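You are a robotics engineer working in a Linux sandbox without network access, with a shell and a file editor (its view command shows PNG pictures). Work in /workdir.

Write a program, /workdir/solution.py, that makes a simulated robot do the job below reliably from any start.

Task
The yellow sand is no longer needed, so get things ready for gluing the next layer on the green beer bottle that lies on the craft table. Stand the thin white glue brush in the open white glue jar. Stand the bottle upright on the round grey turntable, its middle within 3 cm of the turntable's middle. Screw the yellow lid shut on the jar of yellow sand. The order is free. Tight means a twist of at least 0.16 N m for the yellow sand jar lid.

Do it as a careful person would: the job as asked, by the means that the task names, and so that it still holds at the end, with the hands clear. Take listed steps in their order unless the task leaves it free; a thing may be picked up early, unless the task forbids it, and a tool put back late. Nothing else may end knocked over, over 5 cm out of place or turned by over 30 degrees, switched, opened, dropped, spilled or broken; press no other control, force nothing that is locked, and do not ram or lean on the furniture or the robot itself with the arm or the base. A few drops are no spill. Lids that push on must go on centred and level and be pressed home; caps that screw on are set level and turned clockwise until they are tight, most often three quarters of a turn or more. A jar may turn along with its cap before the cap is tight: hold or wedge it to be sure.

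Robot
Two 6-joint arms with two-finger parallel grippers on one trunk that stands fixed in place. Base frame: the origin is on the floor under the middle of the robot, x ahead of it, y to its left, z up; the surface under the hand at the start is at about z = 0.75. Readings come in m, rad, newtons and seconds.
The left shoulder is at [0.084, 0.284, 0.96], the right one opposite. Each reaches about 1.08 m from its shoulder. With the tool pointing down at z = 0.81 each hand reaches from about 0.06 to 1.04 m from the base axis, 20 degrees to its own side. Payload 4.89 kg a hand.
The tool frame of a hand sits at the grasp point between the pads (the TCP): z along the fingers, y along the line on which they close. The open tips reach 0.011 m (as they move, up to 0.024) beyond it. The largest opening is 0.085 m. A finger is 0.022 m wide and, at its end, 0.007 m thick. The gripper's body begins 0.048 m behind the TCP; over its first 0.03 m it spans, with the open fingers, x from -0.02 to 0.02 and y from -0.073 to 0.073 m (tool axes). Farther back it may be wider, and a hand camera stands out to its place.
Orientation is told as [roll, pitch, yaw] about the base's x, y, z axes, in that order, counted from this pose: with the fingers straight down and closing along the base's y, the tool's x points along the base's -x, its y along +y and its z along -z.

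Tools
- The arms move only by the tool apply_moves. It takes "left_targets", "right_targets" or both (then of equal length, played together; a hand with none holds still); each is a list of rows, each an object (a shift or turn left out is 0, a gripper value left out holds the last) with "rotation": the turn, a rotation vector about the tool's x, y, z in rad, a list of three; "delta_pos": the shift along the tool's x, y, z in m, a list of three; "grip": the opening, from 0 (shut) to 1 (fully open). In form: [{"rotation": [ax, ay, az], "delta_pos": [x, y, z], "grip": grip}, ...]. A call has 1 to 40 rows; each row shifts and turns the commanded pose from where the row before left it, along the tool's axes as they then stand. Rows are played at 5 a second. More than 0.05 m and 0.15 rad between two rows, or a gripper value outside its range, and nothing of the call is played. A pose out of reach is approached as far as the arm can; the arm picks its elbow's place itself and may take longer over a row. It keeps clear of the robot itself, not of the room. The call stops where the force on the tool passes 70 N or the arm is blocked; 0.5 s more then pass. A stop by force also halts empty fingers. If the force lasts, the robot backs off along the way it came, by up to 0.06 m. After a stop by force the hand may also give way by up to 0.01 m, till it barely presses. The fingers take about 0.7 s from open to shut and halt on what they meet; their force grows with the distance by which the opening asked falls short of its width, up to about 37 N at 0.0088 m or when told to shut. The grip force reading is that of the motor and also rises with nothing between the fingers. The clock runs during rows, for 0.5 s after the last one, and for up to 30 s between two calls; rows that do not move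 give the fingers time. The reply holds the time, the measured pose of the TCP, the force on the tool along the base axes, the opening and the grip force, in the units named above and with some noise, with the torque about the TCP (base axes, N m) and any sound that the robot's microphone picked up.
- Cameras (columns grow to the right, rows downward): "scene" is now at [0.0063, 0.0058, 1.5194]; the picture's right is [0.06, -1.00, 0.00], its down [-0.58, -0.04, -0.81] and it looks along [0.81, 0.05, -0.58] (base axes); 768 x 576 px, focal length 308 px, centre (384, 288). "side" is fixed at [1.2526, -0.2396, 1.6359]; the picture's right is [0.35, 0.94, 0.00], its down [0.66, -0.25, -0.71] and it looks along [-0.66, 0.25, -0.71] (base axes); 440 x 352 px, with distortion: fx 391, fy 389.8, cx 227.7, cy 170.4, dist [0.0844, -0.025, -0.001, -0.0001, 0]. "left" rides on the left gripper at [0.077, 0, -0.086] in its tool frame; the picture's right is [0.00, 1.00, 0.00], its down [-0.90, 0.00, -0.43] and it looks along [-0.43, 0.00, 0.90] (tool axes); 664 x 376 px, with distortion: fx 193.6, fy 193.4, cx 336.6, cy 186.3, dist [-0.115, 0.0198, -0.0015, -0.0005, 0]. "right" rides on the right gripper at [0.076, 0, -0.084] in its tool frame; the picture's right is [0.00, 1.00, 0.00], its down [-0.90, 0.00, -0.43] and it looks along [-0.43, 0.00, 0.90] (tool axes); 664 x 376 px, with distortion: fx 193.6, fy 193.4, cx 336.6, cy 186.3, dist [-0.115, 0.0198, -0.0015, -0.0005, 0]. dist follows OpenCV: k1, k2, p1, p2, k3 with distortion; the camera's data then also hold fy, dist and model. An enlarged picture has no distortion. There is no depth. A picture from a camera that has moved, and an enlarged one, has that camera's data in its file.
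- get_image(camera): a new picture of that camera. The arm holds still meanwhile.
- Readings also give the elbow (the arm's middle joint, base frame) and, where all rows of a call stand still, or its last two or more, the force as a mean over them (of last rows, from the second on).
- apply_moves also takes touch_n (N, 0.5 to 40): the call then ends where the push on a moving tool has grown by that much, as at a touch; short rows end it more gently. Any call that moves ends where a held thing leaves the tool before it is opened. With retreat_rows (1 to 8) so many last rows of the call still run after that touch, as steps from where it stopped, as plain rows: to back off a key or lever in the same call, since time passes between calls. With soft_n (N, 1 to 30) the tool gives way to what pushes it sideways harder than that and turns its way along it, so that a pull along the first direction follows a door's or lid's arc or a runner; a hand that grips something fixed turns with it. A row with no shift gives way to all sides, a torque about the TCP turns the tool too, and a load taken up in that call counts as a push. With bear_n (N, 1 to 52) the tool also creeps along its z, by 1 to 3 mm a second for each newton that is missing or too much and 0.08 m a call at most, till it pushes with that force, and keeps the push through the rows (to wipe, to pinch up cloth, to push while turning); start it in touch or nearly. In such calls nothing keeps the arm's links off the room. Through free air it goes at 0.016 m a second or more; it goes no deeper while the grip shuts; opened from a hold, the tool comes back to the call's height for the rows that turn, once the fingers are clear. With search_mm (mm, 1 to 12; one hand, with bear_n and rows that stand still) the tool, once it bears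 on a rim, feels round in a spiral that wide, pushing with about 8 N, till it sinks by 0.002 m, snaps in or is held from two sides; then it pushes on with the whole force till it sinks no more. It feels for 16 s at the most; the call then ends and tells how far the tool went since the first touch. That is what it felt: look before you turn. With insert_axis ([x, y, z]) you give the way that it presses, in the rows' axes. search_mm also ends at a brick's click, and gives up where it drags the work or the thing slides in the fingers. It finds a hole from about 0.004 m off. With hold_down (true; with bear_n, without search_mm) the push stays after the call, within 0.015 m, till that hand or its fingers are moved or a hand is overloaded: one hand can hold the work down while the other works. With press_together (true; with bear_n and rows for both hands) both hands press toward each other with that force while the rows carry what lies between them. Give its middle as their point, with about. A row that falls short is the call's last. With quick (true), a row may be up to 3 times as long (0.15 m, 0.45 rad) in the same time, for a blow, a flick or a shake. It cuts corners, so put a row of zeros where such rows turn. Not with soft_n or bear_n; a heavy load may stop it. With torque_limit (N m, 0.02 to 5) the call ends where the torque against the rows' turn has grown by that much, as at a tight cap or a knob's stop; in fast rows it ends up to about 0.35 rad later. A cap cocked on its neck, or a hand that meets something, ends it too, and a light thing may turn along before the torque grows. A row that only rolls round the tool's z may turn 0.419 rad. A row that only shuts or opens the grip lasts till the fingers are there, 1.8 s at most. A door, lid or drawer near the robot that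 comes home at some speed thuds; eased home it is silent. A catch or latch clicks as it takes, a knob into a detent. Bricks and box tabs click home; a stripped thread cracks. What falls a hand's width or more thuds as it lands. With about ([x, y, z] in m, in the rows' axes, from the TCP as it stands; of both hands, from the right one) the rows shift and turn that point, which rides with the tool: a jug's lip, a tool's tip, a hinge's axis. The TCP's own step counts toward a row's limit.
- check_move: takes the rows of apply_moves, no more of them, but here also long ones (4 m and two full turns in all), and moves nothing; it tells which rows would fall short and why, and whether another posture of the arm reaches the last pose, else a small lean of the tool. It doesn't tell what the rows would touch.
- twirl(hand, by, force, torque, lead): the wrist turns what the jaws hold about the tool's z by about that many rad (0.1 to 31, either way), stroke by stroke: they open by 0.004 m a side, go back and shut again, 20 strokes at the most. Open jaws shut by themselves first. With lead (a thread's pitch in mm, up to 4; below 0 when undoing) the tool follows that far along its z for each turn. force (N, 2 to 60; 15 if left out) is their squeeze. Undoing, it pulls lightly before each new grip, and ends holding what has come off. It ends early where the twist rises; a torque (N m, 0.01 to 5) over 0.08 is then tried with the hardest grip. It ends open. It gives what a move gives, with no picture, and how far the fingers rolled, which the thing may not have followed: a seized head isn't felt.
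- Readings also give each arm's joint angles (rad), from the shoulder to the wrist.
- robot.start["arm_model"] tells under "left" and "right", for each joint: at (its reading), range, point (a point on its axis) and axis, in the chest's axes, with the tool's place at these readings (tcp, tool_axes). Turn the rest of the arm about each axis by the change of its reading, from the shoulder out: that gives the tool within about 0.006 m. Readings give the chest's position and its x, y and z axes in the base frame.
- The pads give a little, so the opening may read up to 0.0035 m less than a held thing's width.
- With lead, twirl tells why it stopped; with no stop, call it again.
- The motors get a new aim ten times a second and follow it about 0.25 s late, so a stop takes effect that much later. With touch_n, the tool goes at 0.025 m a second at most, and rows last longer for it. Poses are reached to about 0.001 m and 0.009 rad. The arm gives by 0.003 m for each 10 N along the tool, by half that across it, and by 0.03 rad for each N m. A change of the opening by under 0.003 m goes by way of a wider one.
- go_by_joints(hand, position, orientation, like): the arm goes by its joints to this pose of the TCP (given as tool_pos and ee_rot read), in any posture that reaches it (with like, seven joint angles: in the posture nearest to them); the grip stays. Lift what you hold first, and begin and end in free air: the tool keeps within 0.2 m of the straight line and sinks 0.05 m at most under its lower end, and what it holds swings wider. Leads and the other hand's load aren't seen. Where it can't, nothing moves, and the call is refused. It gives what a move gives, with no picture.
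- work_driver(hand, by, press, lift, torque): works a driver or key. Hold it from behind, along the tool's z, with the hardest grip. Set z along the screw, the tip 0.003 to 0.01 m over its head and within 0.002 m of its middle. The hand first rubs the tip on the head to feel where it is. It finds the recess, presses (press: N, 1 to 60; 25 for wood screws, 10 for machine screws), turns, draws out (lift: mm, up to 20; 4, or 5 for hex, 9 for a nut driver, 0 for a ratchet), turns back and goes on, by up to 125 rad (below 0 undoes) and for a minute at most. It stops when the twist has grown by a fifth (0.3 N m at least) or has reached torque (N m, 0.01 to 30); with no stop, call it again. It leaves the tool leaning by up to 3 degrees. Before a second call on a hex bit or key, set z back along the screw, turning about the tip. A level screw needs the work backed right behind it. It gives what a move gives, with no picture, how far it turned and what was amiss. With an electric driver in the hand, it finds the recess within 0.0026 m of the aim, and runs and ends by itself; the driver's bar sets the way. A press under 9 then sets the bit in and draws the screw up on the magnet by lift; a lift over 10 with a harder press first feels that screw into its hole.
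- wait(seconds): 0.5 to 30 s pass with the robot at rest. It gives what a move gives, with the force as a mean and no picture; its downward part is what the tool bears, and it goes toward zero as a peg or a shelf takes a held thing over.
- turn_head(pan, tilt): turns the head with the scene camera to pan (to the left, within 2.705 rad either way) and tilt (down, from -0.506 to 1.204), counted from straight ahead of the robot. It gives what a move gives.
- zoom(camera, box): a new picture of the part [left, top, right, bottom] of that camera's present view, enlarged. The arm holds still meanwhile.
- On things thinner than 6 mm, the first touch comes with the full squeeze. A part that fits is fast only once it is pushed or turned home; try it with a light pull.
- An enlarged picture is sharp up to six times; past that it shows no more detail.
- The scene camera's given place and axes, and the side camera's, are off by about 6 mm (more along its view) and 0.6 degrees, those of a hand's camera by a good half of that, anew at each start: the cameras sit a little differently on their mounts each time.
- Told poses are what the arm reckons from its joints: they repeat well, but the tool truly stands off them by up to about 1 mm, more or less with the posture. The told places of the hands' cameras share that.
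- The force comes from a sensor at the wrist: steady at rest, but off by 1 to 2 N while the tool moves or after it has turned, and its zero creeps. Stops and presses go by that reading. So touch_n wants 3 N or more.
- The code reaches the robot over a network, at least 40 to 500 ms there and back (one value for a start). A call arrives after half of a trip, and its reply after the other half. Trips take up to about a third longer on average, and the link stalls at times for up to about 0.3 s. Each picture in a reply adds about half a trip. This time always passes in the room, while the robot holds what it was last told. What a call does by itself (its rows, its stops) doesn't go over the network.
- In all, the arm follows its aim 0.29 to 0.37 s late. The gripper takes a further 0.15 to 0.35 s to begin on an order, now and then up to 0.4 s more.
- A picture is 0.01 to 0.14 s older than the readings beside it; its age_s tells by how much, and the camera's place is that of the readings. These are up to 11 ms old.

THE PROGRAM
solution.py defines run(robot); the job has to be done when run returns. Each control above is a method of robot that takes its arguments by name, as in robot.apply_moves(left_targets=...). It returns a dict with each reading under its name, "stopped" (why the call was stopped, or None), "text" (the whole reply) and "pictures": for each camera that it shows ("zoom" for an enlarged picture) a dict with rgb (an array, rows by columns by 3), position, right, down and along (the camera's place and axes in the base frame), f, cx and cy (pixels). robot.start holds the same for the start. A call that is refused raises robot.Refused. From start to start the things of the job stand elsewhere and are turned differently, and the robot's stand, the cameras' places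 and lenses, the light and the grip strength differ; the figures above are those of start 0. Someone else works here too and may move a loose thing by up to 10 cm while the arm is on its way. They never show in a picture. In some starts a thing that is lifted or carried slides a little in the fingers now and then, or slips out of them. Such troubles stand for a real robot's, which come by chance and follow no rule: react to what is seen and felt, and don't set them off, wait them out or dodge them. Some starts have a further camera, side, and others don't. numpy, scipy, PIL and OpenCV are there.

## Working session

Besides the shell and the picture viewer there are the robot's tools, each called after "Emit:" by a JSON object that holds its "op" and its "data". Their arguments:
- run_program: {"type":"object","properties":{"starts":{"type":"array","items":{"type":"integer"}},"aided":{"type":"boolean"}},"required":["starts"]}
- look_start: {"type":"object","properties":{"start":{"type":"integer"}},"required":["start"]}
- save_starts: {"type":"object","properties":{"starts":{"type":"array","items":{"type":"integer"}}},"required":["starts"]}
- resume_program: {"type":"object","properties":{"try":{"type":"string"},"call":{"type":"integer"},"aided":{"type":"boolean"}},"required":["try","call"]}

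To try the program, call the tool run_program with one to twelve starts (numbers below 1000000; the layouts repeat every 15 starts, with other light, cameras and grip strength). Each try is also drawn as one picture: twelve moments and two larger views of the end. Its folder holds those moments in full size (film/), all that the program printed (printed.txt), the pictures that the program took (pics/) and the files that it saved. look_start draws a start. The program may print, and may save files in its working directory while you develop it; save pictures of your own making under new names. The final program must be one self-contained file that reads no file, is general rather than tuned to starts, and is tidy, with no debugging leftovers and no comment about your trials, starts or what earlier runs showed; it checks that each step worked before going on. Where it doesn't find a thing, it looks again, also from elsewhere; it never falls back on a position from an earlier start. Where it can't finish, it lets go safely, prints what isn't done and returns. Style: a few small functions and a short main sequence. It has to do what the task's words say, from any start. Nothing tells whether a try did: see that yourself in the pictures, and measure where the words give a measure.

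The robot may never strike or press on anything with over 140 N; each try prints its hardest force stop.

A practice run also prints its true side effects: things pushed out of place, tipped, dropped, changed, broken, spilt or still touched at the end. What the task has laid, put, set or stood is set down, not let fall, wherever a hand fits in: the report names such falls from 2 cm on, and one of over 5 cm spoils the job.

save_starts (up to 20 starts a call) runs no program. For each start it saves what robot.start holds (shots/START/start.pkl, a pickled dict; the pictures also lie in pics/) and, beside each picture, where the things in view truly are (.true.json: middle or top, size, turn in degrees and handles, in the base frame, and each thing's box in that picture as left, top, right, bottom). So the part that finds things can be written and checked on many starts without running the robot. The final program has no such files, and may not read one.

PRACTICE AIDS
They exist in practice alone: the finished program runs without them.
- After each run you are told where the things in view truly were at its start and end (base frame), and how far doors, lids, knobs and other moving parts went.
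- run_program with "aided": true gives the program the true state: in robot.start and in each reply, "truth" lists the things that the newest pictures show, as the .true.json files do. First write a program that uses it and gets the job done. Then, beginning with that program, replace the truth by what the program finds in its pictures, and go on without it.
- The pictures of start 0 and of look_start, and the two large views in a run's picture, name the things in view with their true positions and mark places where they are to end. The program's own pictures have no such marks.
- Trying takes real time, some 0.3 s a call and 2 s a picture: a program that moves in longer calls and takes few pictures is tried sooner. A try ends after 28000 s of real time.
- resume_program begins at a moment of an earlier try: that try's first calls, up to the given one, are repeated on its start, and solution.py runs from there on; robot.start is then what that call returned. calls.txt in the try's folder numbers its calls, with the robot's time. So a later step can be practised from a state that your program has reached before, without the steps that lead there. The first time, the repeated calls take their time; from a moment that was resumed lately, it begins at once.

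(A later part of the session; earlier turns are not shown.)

Emit:
{"op": "run_program", "data": {"starts": [0,7,9,10,11,13], "aided": true}}

```text
start 0: the program ran to its end; ended at 86 s after 28 calls; force stops 0; side effects: none; picture: runs/008_start0/film.png
truly, at the start (base frame, m): glue brush middle [0.693, 0.432, 0.754], turned -110.0 degrees; glue jar middle [0.578, 0.404, 0.797], turned 90.0 degrees; beer bottle middle [0.614, 0.24, 0.787], turned -148.0 degrees; banding wheel top [0.635, -0.305, 0.812], turned 90.0 degrees; yellow sand jar middle [0.873, 0.105, 0.789], turned -78.0 degrees; small spray bottle trigger middle [0.59, -0.179, 0.93], turned to -0.0 degrees (shut 0.0, open 20.0); pink paint tube cap middle [0.565, 0.473, 0.845], turned 37.0 degrees; paint bottle cap middle [0.55, 0.487, 0.85], turned 60.0 degrees; paint bottle cap middle [0.539, 0.507, 0.862], turned 110.0 degrees; purple paint tube cap middle [0.515, 0.486, 0.845], turned -67.0 degrees; white paint tube cap middle [0.575, 0.509, 0.846], turned 108.0 degrees; red sand jar lid middle [0.558, -0.09, 0.826], turned 87.0 degrees; pink paint tube middle [0.562, 0.476, 0.8], turned 37.0 degrees; small spray bottle middle [0.56, -0.185, 0.862], turned -170.0 degrees; purple paint tube middle [0.521, 0.489, 0.801], turned -67.0 degrees; paint bottle middle [0.55, 0.487, 0.804], turned 60.0 degrees
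truly, at the end (base frame, m): glue brush middle [0.693, 0.432, 0.754], turned -110.0 degrees; glue jar middle [0.578, 0.404, 0.797], turned 90.0 degrees; beer bottle middle [0.614, 0.24, 0.787], turned -148.0 degrees; banding wheel top [0.635, -0.305, 0.812], turned 90.0 degrees; yellow sand jar middle [0.873, 0.105, 0.789], turned -78.0 degrees; paint bottle cap middle [0.539, 0.507, 0.862], turned 110.0 degrees; spares drawer middle [0.591, -0.529, 0.867], slid to 0.0 (shut 0.0, open 0.095); purple paint tube cap middle [0.515, 0.486, 0.845], turned -67.0 degrees; mini drawer chest middle [0.585, -0.58, 0.835], turned 90.0 degrees; paint bottle cap middle [0.55, 0.487, 0.85], turned 60.0 degrees; white paint tube cap middle [0.575, 0.509, 0.846], turned 108.0 degrees; pink paint tube cap middle [0.565, 0.473, 0.845], turned 37.0 degrees; paint bottle middle [0.539, 0.507, 0.81], turned 110.0 degrees; purple paint tube middle [0.521, 0.489, 0.801], turned -67.0 degrees; white paint tube middle [0.57, 0.507, 0.801], turned 108.0 degrees; corks drawer middle [0.591, -0.631, 0.785], slid to 0.0 (shut 0.0, open 0.095)
truly, parts that move: small spray bottle trigger turns from 0 (shut) to 20 (open) degrees: -0 at the start, -0 to -0 on the way, -0 at the end; banding wheel plate turns from 0 (shut) to 360 (open) degrees: -0 at the start, -0 to -0 on the way, -0 at the end; spares drawer slides from 0 (shut) to 95 (open) mm: 0 at the start, 0 to 0 on the way, 0 at the end; sticks drawer slides from 0 (shut) to 95 (open) mm: 0 at the start, 0 to 0 on the way, 0 at the end; corks drawer slides from 0 (shut) to 95 (open) mm: 0 at the start, 0 to 0 on the way, 0 at the end; dial turns from 0 (shut) to 355 (open) degrees: 0 at the start, 0 to 0 on the way, 0 at the end; tubes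 drawer slides from 0 (shut) to 95 (open) mm: 0 at the start, 0 to 0 on the way, 0 at the end
left (0.52, 0.5, 1.15, 0, 0) 14.9 [-0.0001 -0.0007 -0.0001] [ 0.003  0.002 -0.003]
left (0.78, 0.42, 1.12, 0.2, -2.5) 20.2 [ 0.0005 -0.0003 -0.0004] [-0.004  0.003  0.003]
left (0.8, 0.1, 1.1, 0.3, 2.3) 36.4 [ 0.0007 -0.0005 -0.0019] [ 0.002 -0.003  0.001]
left (0.55, 0.1, 1.2, -0.2, 1.0) 40.6 [ 0.0004 -0.0008 -0.0019] [ 0.    -0.001  0.001]
left (0.62, 0.22, 1.1, 0, -0.8) 45.2 [ 0.0009 -0.0003 -0.002 ] [ 0.     0.002 -0.004]
right (0.52, 0.5, 1.15, 0, 0) 51.5 [-0.0002  0.0007  0.0011] [ 0.     0.003 -0.   ]
right (0.78, 0.42, 1.12, 0.2, -2.5) 56.7 [0.     0.0001 0.0011] [0.001 0.001 0.   ]
right (0.8, 0.1, 1.1, 0.3, 2.3) 72.9 [ 0.0004  0.0003 -0.002 ] [-0.002  0.001  0.001]
right (0.55, 0.1, 1.2, -0.2, 1.0) 77.1 [ 0.0007  0.0013 -0.0021] [ 0.004 -0.001  0.004]
right (0.62, 0.22, 1.1, 0, -0.8) 81.8 [ 0.0004  0.0001 -0.0017] [ 0.    -0.003  0.002]

start 7: the program ran to its end; ended at 89 s after 28 calls; force stops 0; side effects: none; picture: runs/008_start7/film.png
truly, at the start (base frame, m): glue brush middle [0.643, 0.381, 0.754], turned -110.0 degrees; glue jar middle [0.528, 0.353, 0.797], turned 90.0 degrees; beer bottle middle [0.564, 0.19, 0.787], turned -148.0 degrees; banding wheel top [0.585, -0.355, 0.812], turned 90.0 degrees; yellow sand jar middle [0.954, -0.055, 0.789], turned 169.0 degrees; small spray bottle trigger middle [0.54, -0.23, 0.93], turned to -0.0 degrees (shut 0.0, open 20.0); red sand jar lid middle [0.508, -0.14, 0.826], turned 87.0 degrees; small spray bottle middle [0.51, -0.235, 0.862], turned -170.0 degrees; pink paint tube cap middle [0.515, 0.422, 0.845], turned 37.0 degrees; paint bottle cap middle [0.5, 0.437, 0.85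], turned 60.0 degrees; blue sand jar lid middle [0.5, -0.045, 0.826], turned 78.0 degrees; paint bottle cap middle [0.489, 0.456, 0.862], turned 110.0 degrees; purple paint tube cap middle [0.465, 0.436, 0.845], turned -67.0 degrees; white paint tube cap middle [0.525, 0.458, 0.846], turned 108.0 degrees; red sand jar middle [0.508, -0.14, 0.789], turned 87.0 degrees; pink paint tube middle [0.512, 0.426, 0.8], turned 37.0 degrees
truly, at the end (base frame, m): glue brush middle [0.643, 0.381, 0.754], turned -110.0 degrees; glue jar middle [0.528, 0.353, 0.797], turned 90.0 degrees; beer bottle middle [0.564, 0.19, 0.787], turned -148.0 degrees; banding wheel top [0.585, -0.355, 0.812], turned 90.0 degrees; yellow sand jar middle [0.954, -0.055, 0.789], turned 169.0 degrees; spares drawer middle [0.541, -0.579, 0.867], slid to 0.0 (shut 0.0, open 0.095); mini drawer chest middle [0.535, -0.63, 0.835], turned 90.0 degrees; paint bottle cap middle [0.489, 0.456, 0.862], turned 110.0 degrees; white paint tube cap middle [0.525, 0.458, 0.846], turned 108.0 degrees; paint bottle cap middle [0.5, 0.437, 0.85], turned 60.0 degrees; purple paint tube cap middle [0.465, 0.436, 0.845], turned -67.0 degrees; pink paint tube cap middle [0.515, 0.422, 0.845], turned 37.0 degrees; sticks drawer middle [0.541, -0.579, 0.785], slid to 0.0 (shut 0.0, open 0.095); glue stick middle [0.495, -0.485, 0.798], turned 90.0 degrees; paint bottle middle [0.489, 0.456, 0.81], turned 110.0 degrees
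truly, parts that move: small spray bottle trigger turns from 0 (shut) to 20 (open) degrees: -0 at the start, -0 to -0 on the way, -0 at the end; banding wheel plate turns from 0 (shut) to 360 (open) degrees: -0 at the start, -0 to -0 on the way, -0 at the end; spares drawer slides from 0 (shut) to 95 (open) mm: 0 at the start, 0 to 0 on the way, 0 at the end; sticks drawer slides from 0 (shut) to 95 (open) mm: 0 at the start, 0 to 0 on the way, 0 at the end; corks drawer slides from 0 (shut) to 95 (open) mm: 0 at the start, 0 to 0 on the way, 0 at the end; dial turns from 0 (shut) to 355 (open) degrees: 0 at the start, 0 to 0 on the way, 0 at the end; kitchen scale tare button slides from 0 (shut) to 2 (open) mm: -0 at the start, -0 to -0 on the way, -0 at the end; tubes drawer slides from 0 (shut) to 95 (open) mm: 0 at the start, 0 to 0 on the way, 0 at the end
left (0.52, 0.5, 1.15, 0, 0) 15.1 [-0.0007 -0.0002  0.0002] [ 0.     0.    -0.001]
left (0.78, 0.42, 1.12, 0.2, -2.5) 20.5 [ 0.     -0.0002  0.0007] [ 0.002 -0.     0.001]
left (0.8, 0.1, 1.1, 0.3, 2.3) 37.0 [ 0.0009 -0.0005 -0.0019] [ 0.001 -0.002 -0.004]
left (0.55, 0.1, 1.2, -0.2, 1.0) 41.3 [ 0.0009 -0.0005 -0.002 ] [ 0.     0.    -0.002]
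left (0.62, 0.22, 1.1, 0, -0.8) 46.1 [ 0.0006  0.     -0.0014] [0.003 0.    0.002]
right (0.52, 0.5, 1.15, 0, 0) 53.0 [0.     0.0001 0.0007] [-0.003 -0.     0.001]
right (0.78, 0.42, 1.12, 0.2, -2.5) 58.5 [0.0002 0.0002 0.0004] [-0.    -0.002  0.001]
right (0.8, 0.1, 1.1, 0.3, 2.3) 75.0 [ 0.001   0.0003 -0.0023] [-0.001 -0.     0.   ]
right (0.55, 0.1, 1.2, -0.2, 1.0) 79.4 [ 0.0012  0.0005 -0.002 ] [ 0.001 -0.005  0.003]
right (0.62, 0.22, 1.1, 0, -0.8) 84.2 [ 0.001   0.0001 -0.002 ] [0.002 0.002 0.004]

start 9: the program ran to its end; ended at 85 s after 28 calls; force stops 0; side effects: none; picture: runs/008_start9/film.png
truly, at the start (base frame, m): glue brush middle [0.729, 0.412, 0.754], turned 167.0 degrees; glue jar middle [0.578, 0.303, 0.797], turned 90.0 degrees; beer bottle middle [0.614, 0.14, 0.787], turned -148.0 degrees; banding wheel top [0.635, -0.405, 0.812], turned 90.0 degrees; yellow sand jar middle [0.677, -0.06, 0.789], turned -87.0 degrees; small spray bottle trigger middle [0.59, -0.28, 0.93], turned to -0.0 degrees (shut 0.0, open 20.0); red sand jar lid middle [0.558, -0.19, 0.826], turned 87.0 degrees; small spray bottle middle [0.56, -0.285, 0.862], turned -170.0 degrees; blue sand jar lid middle [0.55, -0.095, 0.826], turned 78.0 degrees; red sand jar middle [0.558, -0.19, 0.789], turned 87.0 degrees; funnel middle [0.677, -0.176, 0.791], turned -70.0 degrees; paint bottle cap middle [0.539, 0.406, 0.862], turned 110.0 degrees; paint bottle cap middle [0.55, 0.387, 0.85], turned 60.0 degrees; pink paint tube cap middle [0.565, 0.372, 0.845], turned 37.0 degrees; blue sand jar middle [0.55, -0.095, 0.789], turned 78.0 degrees; purple paint tube cap middle [0.515, 0.386, 0.845], turned -67.0 degrees
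truly, at the end (base frame, m): glue brush middle [0.729, 0.412, 0.754], turned 167.0 degrees; glue jar middle [0.578, 0.303, 0.797], turned 90.0 degrees; beer bottle middle [0.614, 0.14, 0.787], turned -148.0 degrees; banding wheel top [0.635, -0.405, 0.812], turned 90.0 degrees; yellow sand jar middle [0.677, -0.06, 0.789], turned -87.0 degrees; spares drawer middle [0.591, -0.629, 0.867], slid to 0.0 (shut 0.0, open 0.095); tubes drawer middle [0.591, -0.731, 0.867], slid to 0.0 (shut 0.0, open 0.095); mini drawer chest middle [0.585, -0.68, 0.835], turned 90.0 degrees; paint bottle cap middle [0.539, 0.406, 0.862], turned 110.0 degrees; glue stick middle [0.545, -0.535, 0.798], turned 90.0 degrees; sticks drawer middle [0.591, -0.629, 0.785], slid to 0.0 (shut 0.0, open 0.095)
truly, parts that move: small spray bottle trigger turns from 0 (shut) to 20 (open) degrees: -0 at the start, -0 to -0 on the way, -0 at the end; banding wheel plate turns from 0 (shut) to 360 (open) degrees: -0 at the start, -0 to -0 on the way, -0 at the end; spares drawer slides from 0 (shut) to 95 (open) mm: 0 at the start, 0 to 0 on the way, 0 at the end; tubes drawer slides from 0 (shut) to 95 (open) mm: 0 at the start, 0 to 0 on the way, 0 at the end; sticks drawer slides from 0 (shut) to 95 (open) mm: 0 at the start, 0 to 0 on the way, 0 at the end; dial turns from 0 (shut) to 355 (open) degrees: 0 at the start, 0 to 0 on the way, 0 at the end
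left (0.52, 0.5, 1.15, 0, 0) 14.8 [ 0.0005 -0.0004  0.0004] [-0.004  0.002 -0.001]
left (0.78, 0.42, 1.12, 0.2, -2.5) 19.9 [ 0.0002 -0.0006  0.0003] [ 0.002 -0.     0.001]
left (0.8, 0.1, 1.1, 0.3, 2.3) 36.0 [ 0.0014 -0.0001 -0.0017] [-0.     0.001 -0.003]
left (0.55, 0.1, 1.2, -0.2, 1.0) 40.1 [ 0.0007 -0.0007 -0.0026] [-0.003 -0.002 -0.001]
left (0.62, 0.22, 1.1, 0, -0.8) 44.7 [ 0.0014  0.     -0.0016] [ 0.002 -0.002 -0.004]
right (0.52, 0.5, 1.15, 0, 0) 51.1 [ 0.0004  0.     -0.0001] [-0.003  0.    -0.002]
right (0.78, 0.42, 1.12, 0.2, -2.5) 56.2 [ 0.0001  0.0006 -0.0001] [-0.002 -0.    -0.   ]
right (0.8, 0.1, 1.1, 0.3, 2.3) 72.3 [ 0.0007  0.0005 -0.0018] [ 0.001 -0.001 -0.001]
right (0.55, 0.1, 1.2, -0.2, 1.0) 76.4 [ 0.001   0.0006 -0.0019] [-0.     0.     0.002]
right (0.62, 0.22, 1.1, 0, -0.8) 81.0 [ 0.0006  0.0001 -0.002 ] [-0.     0.001  0.005]

start 10: the program ran to its end; ended at 84 s after 28 calls; force stops 0; side effects: none; picture: runs/008_start10/film.png
truly, at the start (base frame, m): glue brush middle [0.643, 0.381, 0.754], turned -110.0 degrees; glue jar middle [0.528, 0.353, 0.797], turned 90.0 degrees; beer bottle middle [0.564, 0.19, 0.787], turned -148.0 degrees; banding wheel top [0.585, -0.355, 0.812], turned 90.0 degrees; yellow sand jar middle [0.815, 0.1, 0.789], turned -138.0 degrees; small spray bottle trigger middle [0.54, -0.23, 0.93], turned to -0.0 degrees (shut 0.0, open 20.0); white paint tube cap middle [0.525, 0.458, 0.846], turned 108.0 degrees; paint bottle cap middle [0.489, 0.456, 0.862], turned 110.0 degrees; paint bottle cap middle [0.5, 0.437, 0.85], turned 60.0 degrees; pink paint tube cap middle [0.515, 0.422, 0.845], turned 37.0 degrees; small spray bottle middle [0.51, -0.235, 0.862], turned -170.0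 degrees; red sand jar lid middle [0.508, -0.14, 0.826], turned 87.0 degrees; purple paint tube cap middle [0.465, 0.436, 0.845], turned -67.0 degrees; white paint tube middle [0.52, 0.457, 0.801], turned 108.0 degrees; blue sand jar lid middle [0.5, -0.045, 0.826], turned 78.0 degrees; pink paint tube middle [0.512, 0.426, 0.8], turned 37.0 degrees
truly, at the end (base frame, m): glue brush middle [0.643, 0.381, 0.754], turned -110.0 degrees; glue jar middle [0.528, 0.353, 0.797], turned 90.0 degrees; beer bottle middle [0.564, 0.19, 0.787], turned -148.0 degrees; banding wheel top [0.585, -0.355, 0.812], turned 90.0 degrees; yellow sand jar middle [0.815, 0.1, 0.789], turned -138.0 degrees; tubes drawer middle [0.541, -0.681, 0.867], slid to 0.0 (shut 0.0, open 0.095); spares drawer middle [0.541, -0.579, 0.867], slid to 0.0 (shut 0.0, open 0.095); mini drawer chest middle [0.535, -0.63, 0.835], turned 90.0 degrees; paint bottle cap middle [0.489, 0.456, 0.862], turned 110.0 degrees; white paint tube cap middle [0.525, 0.458, 0.846], turned 108.0 degrees; paint bottle cap middle [0.5, 0.437, 0.85], turned 60.0 degrees; purple paint tube cap middle [0.465, 0.436, 0.845], turned -67.0 degrees; pink paint tube cap middle [0.515, 0.422, 0.845], turned 37.0 degrees; sticks drawer middle [0.541, -0.579, 0.785], slid to 0.0 (shut 0.0, open 0.095); glue stick middle [0.495, -0.485, 0.798], turned 90.0 degrees; paint bottle middle [0.489, 0.456, 0.81], turned 110.0 degrees
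truly, parts that move: small spray bottle trigger turns from 0 (shut) to 20 (open) degrees: -0 at the start, -0 to -0 on the way, -0 at the end; banding wheel plate turns from 0 (shut) to 360 (open) degrees: -0 at the start, -0 to -0 on the way, -0 at the end; tubes drawer slides from 0 (shut) to 95 (open) mm: 0 at the start, 0 to 0 on the way, 0 at the end; spares drawer slides from 0 (shut) to 95 (open) mm: 0 at the start, 0 to 0 on the way, 0 at the end; sticks drawer slides from 0 (shut) to 95 (open) mm: 0 at the start, 0 to 0 on the way, 0 at the end; corks drawer slides from 0 (shut) to 95 (open) mm: 0 at the start, 0 to 0 on the way, 0 at the end; dial turns from 0 (shut) to 355 (open) degrees: 0 at the start, 0 to 0 on the way, 0 at the end; kitchen scale tare button slides from 0 (shut) to 2 (open) mm: -0 at the start, -0 to -0 on the way, -0 at the end
left (0.52, 0.5, 1.15, 0, 0) 12.3 [ 0.0004  0.0001 -0.0003] [-0.002 -0.002 -0.003]
left (0.78, 0.42, 1.12, 0.2, -2.5) 17.5 [ 0.0003 -0.0003  0.    ] [ 0.001 -0.003 -0.004]
left (0.8, 0.1, 1.1, 0.3, 2.3) 33.8 [ 0.0013  0.     -0.0015] [-0.001 -0.    -0.001]
left (0.55, 0.1, 1.2, -0.2, 1.0) 38.0 [ 0.0015 -0.0004 -0.0017] [-0.002 -0.003  0.001]
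left (0.62, 0.22, 1.1, 0, -0.8) 42.7 [ 0.0013 -0.0004 -0.0018] [ 0.001 -0.    -0.006]
right (0.52, 0.5, 1.15, 0, 0) 49.3 [ 0.0003 -0.0002 -0.0001] [-0.002  0.005 -0.002]
right (0.78, 0.42, 1.12, 0.2, -2.5) 54.6 [-0.0003  0.0002  0.0004] [ 0.004  0.001 -0.003]
right (0.8, 0.1, 1.1, 0.3, 2.3) 70.8 [-0.0002  0.0002 -0.0023] [-0.     0.001 -0.004]
right (0.55, 0.1, 1.2, -0.2, 1.0) 75.0 [ 0.0006  0.0003 -0.0018] [ 0.003 -0.002  0.004]
right (0.62, 0.22, 1.1, 0, -0.8) 79.7 [ 0.0008  0.0009 -0.0021] [0.002 0.003 0.002]

start 11: the program ran to its end; ended at 92 s after 28 calls; force stops 0; side effects: none; picture: runs/008_start11/film.png
truly, at the start (base frame, m): glue brush middle [0.743, 0.381, 0.754], turned -110.0 degrees; glue jar middle [0.628, 0.353, 0.797], turned 90.0 degrees; beer bottle middle [0.664, 0.19, 0.787], turned -148.0 degrees; banding wheel top [0.685, -0.355, 0.812], turned 90.0 degrees; yellow sand jar middle [0.878, 0.088, 0.789], turned 167.0 degrees; small spray bottle trigger middle [0.64, -0.23, 0.93], turned to -0.0 degrees (shut 0.0, open 20.0); paint bottle cap middle [0.6, 0.437, 0.85], turned 60.0 degrees; paint bottle cap middle [0.589, 0.456, 0.862], turned 110.0 degrees; pink paint tube cap middle [0.615, 0.422, 0.845], turned 37.0 degrees; purple paint tube cap middle [0.565, 0.436, 0.845], turned -67.0 degrees; white paint tube cap middle [0.625, 0.458, 0.846], turned 108.0 degrees; red sand jar lid middle [0.608, -0.14, 0.826], turned 87.0 degrees; blue sand jar lid middle [0.6, -0.045, 0.826], turned 78.0 degrees; pink paint tube middle [0.612, 0.426, 0.8], turned 37.0 degrees; small spray bottle middle [0.61, -0.235, 0.862], turned -170.0 degrees; purple paint tube middle [0.571, 0.439, 0.801], turned -67.0 degrees
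truly, at the end (base frame, m): glue brush middle [0.743, 0.381, 0.754], turned -110.0 degrees; glue jar middle [0.628, 0.353, 0.797], turned 90.0 degrees; beer bottle middle [0.664, 0.19, 0.787], turned -148.0 degrees; banding wheel top [0.685, -0.355, 0.812], turned 90.0 degrees; yellow sand jar middle [0.878, 0.088, 0.789], turned 167.0 degrees; tubes drawer middle [0.641, -0.681, 0.867], slid to 0.0 (shut 0.0, open 0.095); spares drawer middle [0.641, -0.579, 0.867], slid to 0.0 (shut 0.0, open 0.095); mini drawer chest middle [0.635, -0.63, 0.835], turned 90.0 degrees; paint bottle cap middle [0.589, 0.456, 0.862], turned 110.0 degrees; purple paint tube cap middle [0.565, 0.436, 0.845], turned -67.0 degrees; paint bottle cap middle [0.6, 0.437, 0.85], turned 60.0 degrees
truly, parts that move: small spray bottle trigger turns from 0 (shut) to 20 (open) degrees: -0 at the start, -0 to -0 on the way, -0 at the end; banding wheel plate turns from 0 (shut) to 360 (open) degrees: -0 at the start, -0 to -0 on the way, -0 at the end; tubes drawer slides from 0 (shut) to 95 (open) mm: 0 at the start, 0 to 0 on the way, 0 at the end; spares drawer slides from 0 (shut) to 95 (open) mm: 0 at the start, 0 to 0 on the way, 0 at the end; sticks drawer slides from 0 (shut) to 95 (open) mm: 0 at the start, 0 to 0 on the way, 0 at the end; corks drawer slides from 0 (shut) to 95 (open) mm: 0 at the start, 0 to 0 on the way, 0 at the end; dial turns from 0 (shut) to 355 (open) degrees: 0 at the start, 0 to 0 on the way, 0 at the end
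left (0.52, 0.5, 1.15, 0, 0) 13.7 [ 0.0005 -0.0005  0.0002] [-0.003  0.005  0.   ]
left (0.78, 0.42, 1.12, 0.2, -2.5) 19.6 [ 0.     -0.0005  0.0001] [ 0.001 -0.002  0.003]
left (0.8, 0.1, 1.1, 0.3, 2.3) 36.6 [ 0.0011 -0.0002 -0.0026] [ 0.002 -0.002 -0.   ]
left (0.55, 0.1, 1.2, -0.2, 1.0) 41.5 [ 0.0007 -0.0013 -0.0022] [-0.004  0.001 -0.002]
left (0.62, 0.22, 1.1, 0, -0.8) 46.7 [ 0.0004 -0.0003 -0.0015] [-0.     0.001  0.   ]
right (0.52, 0.5, 1.15, 0, 0) 54.0 [-0.0008  0.0002  0.    ] [ 0.002  0.002 -0.   ]
right (0.78, 0.42, 1.12, 0.2, -2.5) 59.9 [-0.0004  0.0004  0.0005] [ 0.001 -0.002 -0.003]
right (0.8, 0.1, 1.1, 0.3, 2.3) 76.9 [ 0.0004 -0.0003 -0.0018] [-0.003  0.001  0.001]
right (0.55, 0.1, 1.2, -0.2, 1.0) 81.8 [ 0.0005  0.0004 -0.0018] [-0.004 -0.002  0.003]
right (0.62, 0.22, 1.1, 0, -0.8) 86.9 [ 0.0009  0.0005 -0.0017] [-0.002  0.002 -0.   ]

start 13: the program ran to its end; ended at 87 s after 28 calls; force stops 0; side effects: none; picture: runs/008_start13/film.png
truly, at the start (base frame, m): glue brush middle [0.693, 0.381, 0.754], turned -110.0 degrees; glue jar middle [0.578, 0.353, 0.797], turned 90.0 degrees; beer bottle middle [0.614, 0.19, 0.787], turned -148.0 degrees; banding wheel top [0.635, -0.355, 0.812], turned 90.0 degrees; yellow sand jar middle [0.855, 0.026, 0.789], turned 146.0 degrees; small spray bottle trigger middle [0.59, -0.23, 0.93], turned to -0.0 degrees (shut 0.0, open 20.0); paint bottle cap middle [0.539, 0.456, 0.862], turned 110.0 degrees; paint bottle cap middle [0.55, 0.437, 0.85], turned 60.0 degrees; pink paint tube cap middle [0.565, 0.422, 0.845], turned 37.0 degrees; white paint tube cap middle [0.575, 0.458, 0.846], turned 108.0 degrees; purple paint tube cap middle [0.515, 0.436, 0.845], turned -67.0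 degrees; pink paint tube middle [0.562, 0.426, 0.8], turned 37.0 degrees; white paint tube middle [0.57, 0.457, 0.801], turned 108.0 degrees; purple paint tube middle [0.521, 0.439, 0.801], turned -67.0 degrees; paint bottle middle [0.539, 0.456, 0.81], turned 110.0 degrees; paint bottle middle [0.55, 0.437, 0.804], turned 60.0 degrees
truly, at the end (base frame, m): glue brush middle [0.693, 0.381, 0.754], turned -110.0 degrees; glue jar middle [0.578, 0.353, 0.797], turned 90.0 degrees; beer bottle middle [0.614, 0.19, 0.787], turned -148.0 degrees; banding wheel top [0.635, -0.355, 0.812], turned 90.0 degrees; yellow sand jar middle [0.855, 0.026, 0.789], turned 146.0 degrees; spares drawer middle [0.591, -0.579, 0.867], slid to 0.0 (shut 0.0, open 0.095); mini drawer chest middle [0.585, -0.63, 0.835], turned 90.0 degrees; paint bottle cap middle [0.539, 0.456, 0.862], turned 110.0 degrees; purple paint tube cap middle [0.515, 0.436, 0.845], turned -67.0 degrees; paint bottle cap middle [0.55, 0.437, 0.85], turned 60.0 degrees; white paint tube cap middle [0.575, 0.458, 0.846], turned 108.0 degrees; pink paint tube cap middle [0.565, 0.422, 0.845], turned 37.0 degrees
truly, parts that move: small spray bottle trigger turns from 0 (shut) to 20 (open) degrees: -0 at the start, -0 to -0 on the way, -0 at the end; banding wheel plate turns from 0 (shut) to 360 (open) degrees: -0 at the start, -0 to -0 on the way, -0 at the end; spares drawer slides from 0 (shut) to 95 (open) mm: 0 at the start, 0 to 0 on the way, 0 at the end; corks drawer slides from 0 (shut) to 95 (open) mm: 0 at the start, 0 to 0 on the way, 0 at the end; sticks drawer slides from 0 (shut) to 95 (open) mm: 0 at the start, 0 to 0 on the way, 0 at the end; dial turns from 0 (shut) to 355 (open) degrees: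 0 at the start, 0 to 0 on the way, 0 at the end
left (0.52, 0.5, 1.15, 0, 0) 14.6 [ 0.     -0.0005 -0.0001] [ 0.     0.    -0.001]
left (0.78, 0.42, 1.12, 0.2, -2.5) 19.9 [ 0.0001 -0.0005  0.0001] [-0.001 -0.002  0.   ]
left (0.8, 0.1, 1.1, 0.3, 2.3) 36.2 [ 0.0016 -0.0001 -0.0017] [-0.001 -0.004 -0.002]
left (0.55, 0.1, 1.2, -0.2, 1.0) 40.5 [ 0.0012 -0.0005 -0.0012] [ 0.002  0.002 -0.003]
left (0.62, 0.22, 1.1, 0, -0.8) 45.1 [ 0.0014 -0.0001 -0.0016] [ 0.004  0.002 -0.002]
right (0.52, 0.5, 1.15, 0, 0) 51.7 [0.0002 0.0005 0.0006] [ 0.002 -0.    -0.001]
right (0.78, 0.42, 1.12, 0.2, -2.5) 57.0 [0.0004 0.0006 0.0007] [-0.002  0.002  0.002]
right (0.8, 0.1, 1.1, 0.3, 2.3) 73.3 [ 0.0012  0.0002 -0.002 ] [0.    0.005 0.001]
right (0.55, 0.1, 1.2, -0.2, 1.0) 77.6 [ 0.0016  0.0008 -0.0016] [0.002 0.001 0.002]
right (0.62, 0.22, 1.1, 0, -0.8) 82.3 [ 0.0012  0.0001 -0.0022] [ 0.     0.004 -0.   ]
```

```bash
cd /workdir; ls runs; cat runs/008*/printed.txt
```

```text
002_start0
003_start0
004_start3
005_start3
006_start3
007_start3
008_start0
008_start10
008_start11
008_start13
008_start7
008_start9
left (0.52, 0.5, 1.15, 0, 0) 14.9 [-0.0001 -0.0007 -0.0001] [ 0.003  0.002 -0.003]
left (0.78, 0.42, 1.12, 0.2, -2.5) 20.2 [ 0.0005 -0.0003 -0.0004] [-0.004  0.003  0.003]
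left (0.8, 0.1, 1.1, 0.3, 2.3) 36.4 [ 0.0007 -0.0005 -0.0019] [ 0.002 -0.003  0.001]
left (0.55, 0.1, 1.2, -0.2, 1.0) 40.6 [ 0.0004 -0.0008 -0.0019] [ 0.    -0.001  0.001]
left (0.62, 0.22, 1.1, 0, -0.8) 45.2 [ 0.0009 -0.0003 -0.002 ] [ 0.     0.002 -0.004]
right (0.52, 0.5, 1.15, 0, 0) 51.5 [-0.0002  0.0007  0.0011] [ 0.     0.003 -0.   ]
right (0.78, 0.42, 1.12, 0.2, -2.5) 56.7 [0.     0.0001 0.0011] [0.001 0.001 0.   ]
right (0.8, 0.1, 1.1, 0.3, 2.3) 72.9 [ 0.0004  0.0003 -0.002 ] [-0.002  0.001  0.001]
right (0.55, 0.1, 1.2, -0.2, 1.0) 77.1 [ 0.0007  0.0013 -0.0021] [ 0.004 -0.001  0.004]
right (0.62, 0.22, 1.1, 0, -0.8) 81.8 [ 0.0004  0.0001 -0.0017] [ 0.    -0.003  0.002]
left (0.52, 0.5, 1.15, 0, 0) 12.3 [ 0.0004  0.0001 -0.0003] [-0.002 -0.002 -0.003]
left (0.78, 0.42, 1.12, 0.2, -2.5) 17.5 [ 0.0003 -0.0003  0.    ] [ 0.001 -0.003 -0.004]
left (0.8, 0.1, 1.1, 0.3, 2.3) 33.8 [ 0.0013  0.     -0.0015] [-0.001 -0.    -0.001]
left (0.55, 0.1, 1.2, -0.2, 1.0) 38.0 [ 0.0015 -0.0004 -0.0017] [-0.002 -0.003  0.001]
left (0.62, 0.22, 1.1, 0, -0.8) 42.7 [ 0.0013 -0.0004 -0.0018] [ 0.001 -0.    -0.006]
right (0.52, 0.5, 1.15, 0, 0) 49.3 [ 0.0003 -0.0002 -0.0001] [-0.002  0.005 -0.002]
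right (0.78, 0.42, 1.12, 0.2, -2.5) 54.6 [-0.0003  0.0002  0.0004] [ 0.004  0.001 -0.003]
right (0.8, 0.1, 1.1, 0.3, 2.3) 70.8 [-0.0002  0.0002 -0.0023] [-0.     0.001 -0.004]
right (0.55, 0.1, 1.2, -0.2, 1.0) 75.0 [ 0.0006  0.0003 -0.0018] [ 0.003 -0.002  0.004]
right (0.62, 0.22, 1.1, 0, -0.8) 79.7 [ 0.0008  0.0009 -0.0021] [0.002 0.003 0.002]
left (0.52, 0.5, 1.15, 0, 0) 13.7 [ 0.0005 -0.0005  0.0002] [-0.003  0.005  0.   ]
left (0.78, 0.42, 1.12, 0.2, -2.5) 19.6 [ 0.     -0.0005  0.0001] [ 0.001 -0.002  0.003]
left (0.8, 0.1, 1.1, 0.3, 2.3) 36.6 [ 0.0011 -0.0002 -0.0026] [ 0.002 -0.002 -0.   ]
left (0.55, 0.1, 1.2, -0.2, 1.0) 41.5 [ 0.0007 -0.0013 -0.0022] [-0.004  0.001 -0.002]
left (0.62, 0.22, 1.1, 0, -0.8) 46.7 [ 0.0004 -0.0003 -0.0015] [-0.     0.001  0.   ]
right (0.52, 0.5, 1.15, 0, 0) 54.0 [-0.0008  0.0002  0.    ] [ 0.002  0.002 -0.   ]
right (0.78, 0.42, 1.12, 0.2, -2.5) 59.9 [-0.0004  0.0004  0.0005] [ 0.001 -0.002 -0.003]
right (0.8, 0.1, 1.1, 0.3, 2.3) 76.9 [ 0.0004 -0.0003 -0.0018] [-0.003  0.001  0.001]
right (0.55, 0.1, 1.2, -0.2, 1.0) 81.8 [ 0.0005  0.0004 -0.0018] [-0.004 -0.002  0.003]
right (0.62, 0.22, 1.1, 0, -0.8) 86.9 [ 0.0009  0.0005 -0.0017] [-0.002  0.002 -0.   ]
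left (0.52, 0.5, 1.15, 0, 0) 14.6 [ 0.     -0.0005 -0.0001] [ 0.     0.    -0.001]
left (0.78, 0.42, 1.12, 0.2, -2.5) 19.9 [ 0.0001 -0.0005  0.0001] [-0.001 -0.002  0.   ]
left (0.8, 0.1, 1.1, 0.3, 2.3) 36.2 [ 0.0016 -0.0001 -0.0017] [-0.001 -0.004 -0.002]
left (0.55, 0.1, 1.2, -0.2, 1.0) 40.5 [ 0.0012 -0.0005 -0.0012] [ 0.002  0.002 -0.003]
left (0.62, 0.22, 1.1, 0, -0.8) 45.1 [ 0.0014 -0.0001 -0.0016] [ 0.004  0.002 -0.002]
right (0.52, 0.5, 1.15, 0, 0) 51.7 [0.0002 0.0005 0.0006] [ 0.002 -0.    -0.001]
right (0.78, 0.42, 1.12, 0.2, -2.5) 57.0 [0.0004 0.0006 0.0007] [-0.002  0.002  0.002]
right (0.8, 0.1, 1.1, 0.3, 2.3) 73.3 [ 0.0012  0.0002 -0.002 ] [0.    0.005 0.001]
right (0.55, 0.1, 1.2, -0.2, 1.0) 77.6 [ 0.0016  0.0008 -0.0016] [0.002 0.001 0.002]
right (0.62, 0.22, 1.1, 0, -0.8) 82.3 [ 0.0012  0.0001 -0.0022] [ 0.     0.004 -0.   ]
left (0.52, 0.5, 1.15, 0, 0) 15.1 [-0.0007 -0.0002  0.0002] [ 0.     0.    -0.001]
left (0.78, 0.42, 1.12, 0.2, -2.5) 20.5 [ 0.     -0.0002  0.0007] [ 0.002 -0.     0.001]
left (0.8, 0.1, 1.1, 0.3, 2.3) 37.0 [ 0.0009 -0.0005 -0.0019] [ 0.001 -0.002 -0.004]
left (0.55, 0.1, 1.2, -0.2, 1.0) 41.3 [ 0.0009 -0.0005 -0.002 ] [ 0.     0.    -0.002]
left (0.62, 0.22, 1.1, 0, -0.8) 46.1 [ 0.0006  0.     -0.0014] [0.003 0.    0.002]
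right (0.52, 0.5, 1.15, 0, 0) 53.0 [0.     0.0001 0.0007] [-0.003 -0.     0.001]
right (0.78, 0.42, 1.12, 0.2, -2.5) 58.5 [0.0002 0.0002 0.0004] [-0.    -0.002  0.001]
right (0.8, 0.1, 1.1, 0.3, 2.3) 75.0 [ 0.001   0.0003 -0.0023] [-0.001 -0.     0.   ]
right (0.55, 0.1, 1.2, -0.2, 1.0) 79.4 [ 0.0012  0.0005 -0.002 ] [ 0.001 -0.005  0.003]
right (0.62, 0.22, 1.1, 0, -0.8) 84.2 [ 0.001   0.0001 -0.002 ] [0.002 0.002 0.004]
left (0.52, 0.5, 1.15, 0, 0) 14.8 [ 0.0005 -0.0004  0.0004] [-0.004  0.002 -0.001]
left (0.78, 0.42, 1.12, 0.2, -2.5) 19.9 [ 0.0002 -0.0006  0.0003] [ 0.002 -0.     0.001]
left (0.8, 0.1, 1.1, 0.3, 2.3) 36.0 [ 0.0014 -0.0001 -0.0017] [-0.     0.001 -0.003]
left (0.55, 0.1, 1.2, -0.2, 1.0) 40.1 [ 0.0007 -0.0007 -0.0026] [-0.003 -0.002 -0.001]
left (0.62, 0.22, 1.1, 0, -0.8) 44.7 [ 0.0014  0.     -0.0016] [ 0.002 -0.002 -0.004]
right (0.52, 0.5, 1.15, 0, 0) 51.1 [ 0.0004  0.     -0.0001] [-0.003  0.    -0.002]
right (0.78, 0.42, 1.12, 0.2, -2.5) 56.2 [ 0.0001  0.0006 -0.0001] [-0.002 -0.    -0.   ]
right (0.8, 0.1, 1.1, 0.3, 2.3) 72.3 [ 0.0007  0.0005 -0.0018] [ 0.001 -0.001 -0.001]
right (0.55, 0.1, 1.2, -0.2, 1.0) 76.4 [ 0.001   0.0006 -0.0019] [-0.     0.     0.002]
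right (0.62, 0.22, 1.1, 0, -0.8) 81.0 [ 0.0006  0.0001 -0.002 ] [-0.     0.001  0.005]
```

```bash
cd /workdir; python3 -c "
import pickle,numpy as np
from PIL import Image
P,T=pickle.load(open('runs/008_start7/survey.pkl','rb'))
a=[p['rgb'] for p in P[1:]]
Image.fromarray(np.vstack([np.hstack(a[0:3]),np.hstack(a[3:6]),np.hstack(a[6:9])])).save('out/a.png')
print(list(T))
"
```

```text
['glue brush', 'glue jar', 'beer bottle', 'banding wheel', 'yellow sand jar', 'spares drawer', 'mini drawer chest', 'paint bottle cap', 'white paint tube cap', 'purple paint tube cap', 'pink paint tube cap', 'sticks drawer', 'glue stick', 'white paint tube', 'paint bottle', 'pink paint tube', 'purple paint tube', 'teaspoon', 'plate', 'rinsing glass', 'yellow sand jar lid', 'mixing cup', 'funnel', 'blue sand jar lid', 'corks drawer', 'sponge', 'small spray bottle trigger', 'blue sand jar', 'red sand jar lid', 'glue jar lid', 'banding wheel plate', 'dial', 'small spray bottle', 'kitchen timer', 'water bowl', 'kitchen scale tare button', 'red sand jar']
```

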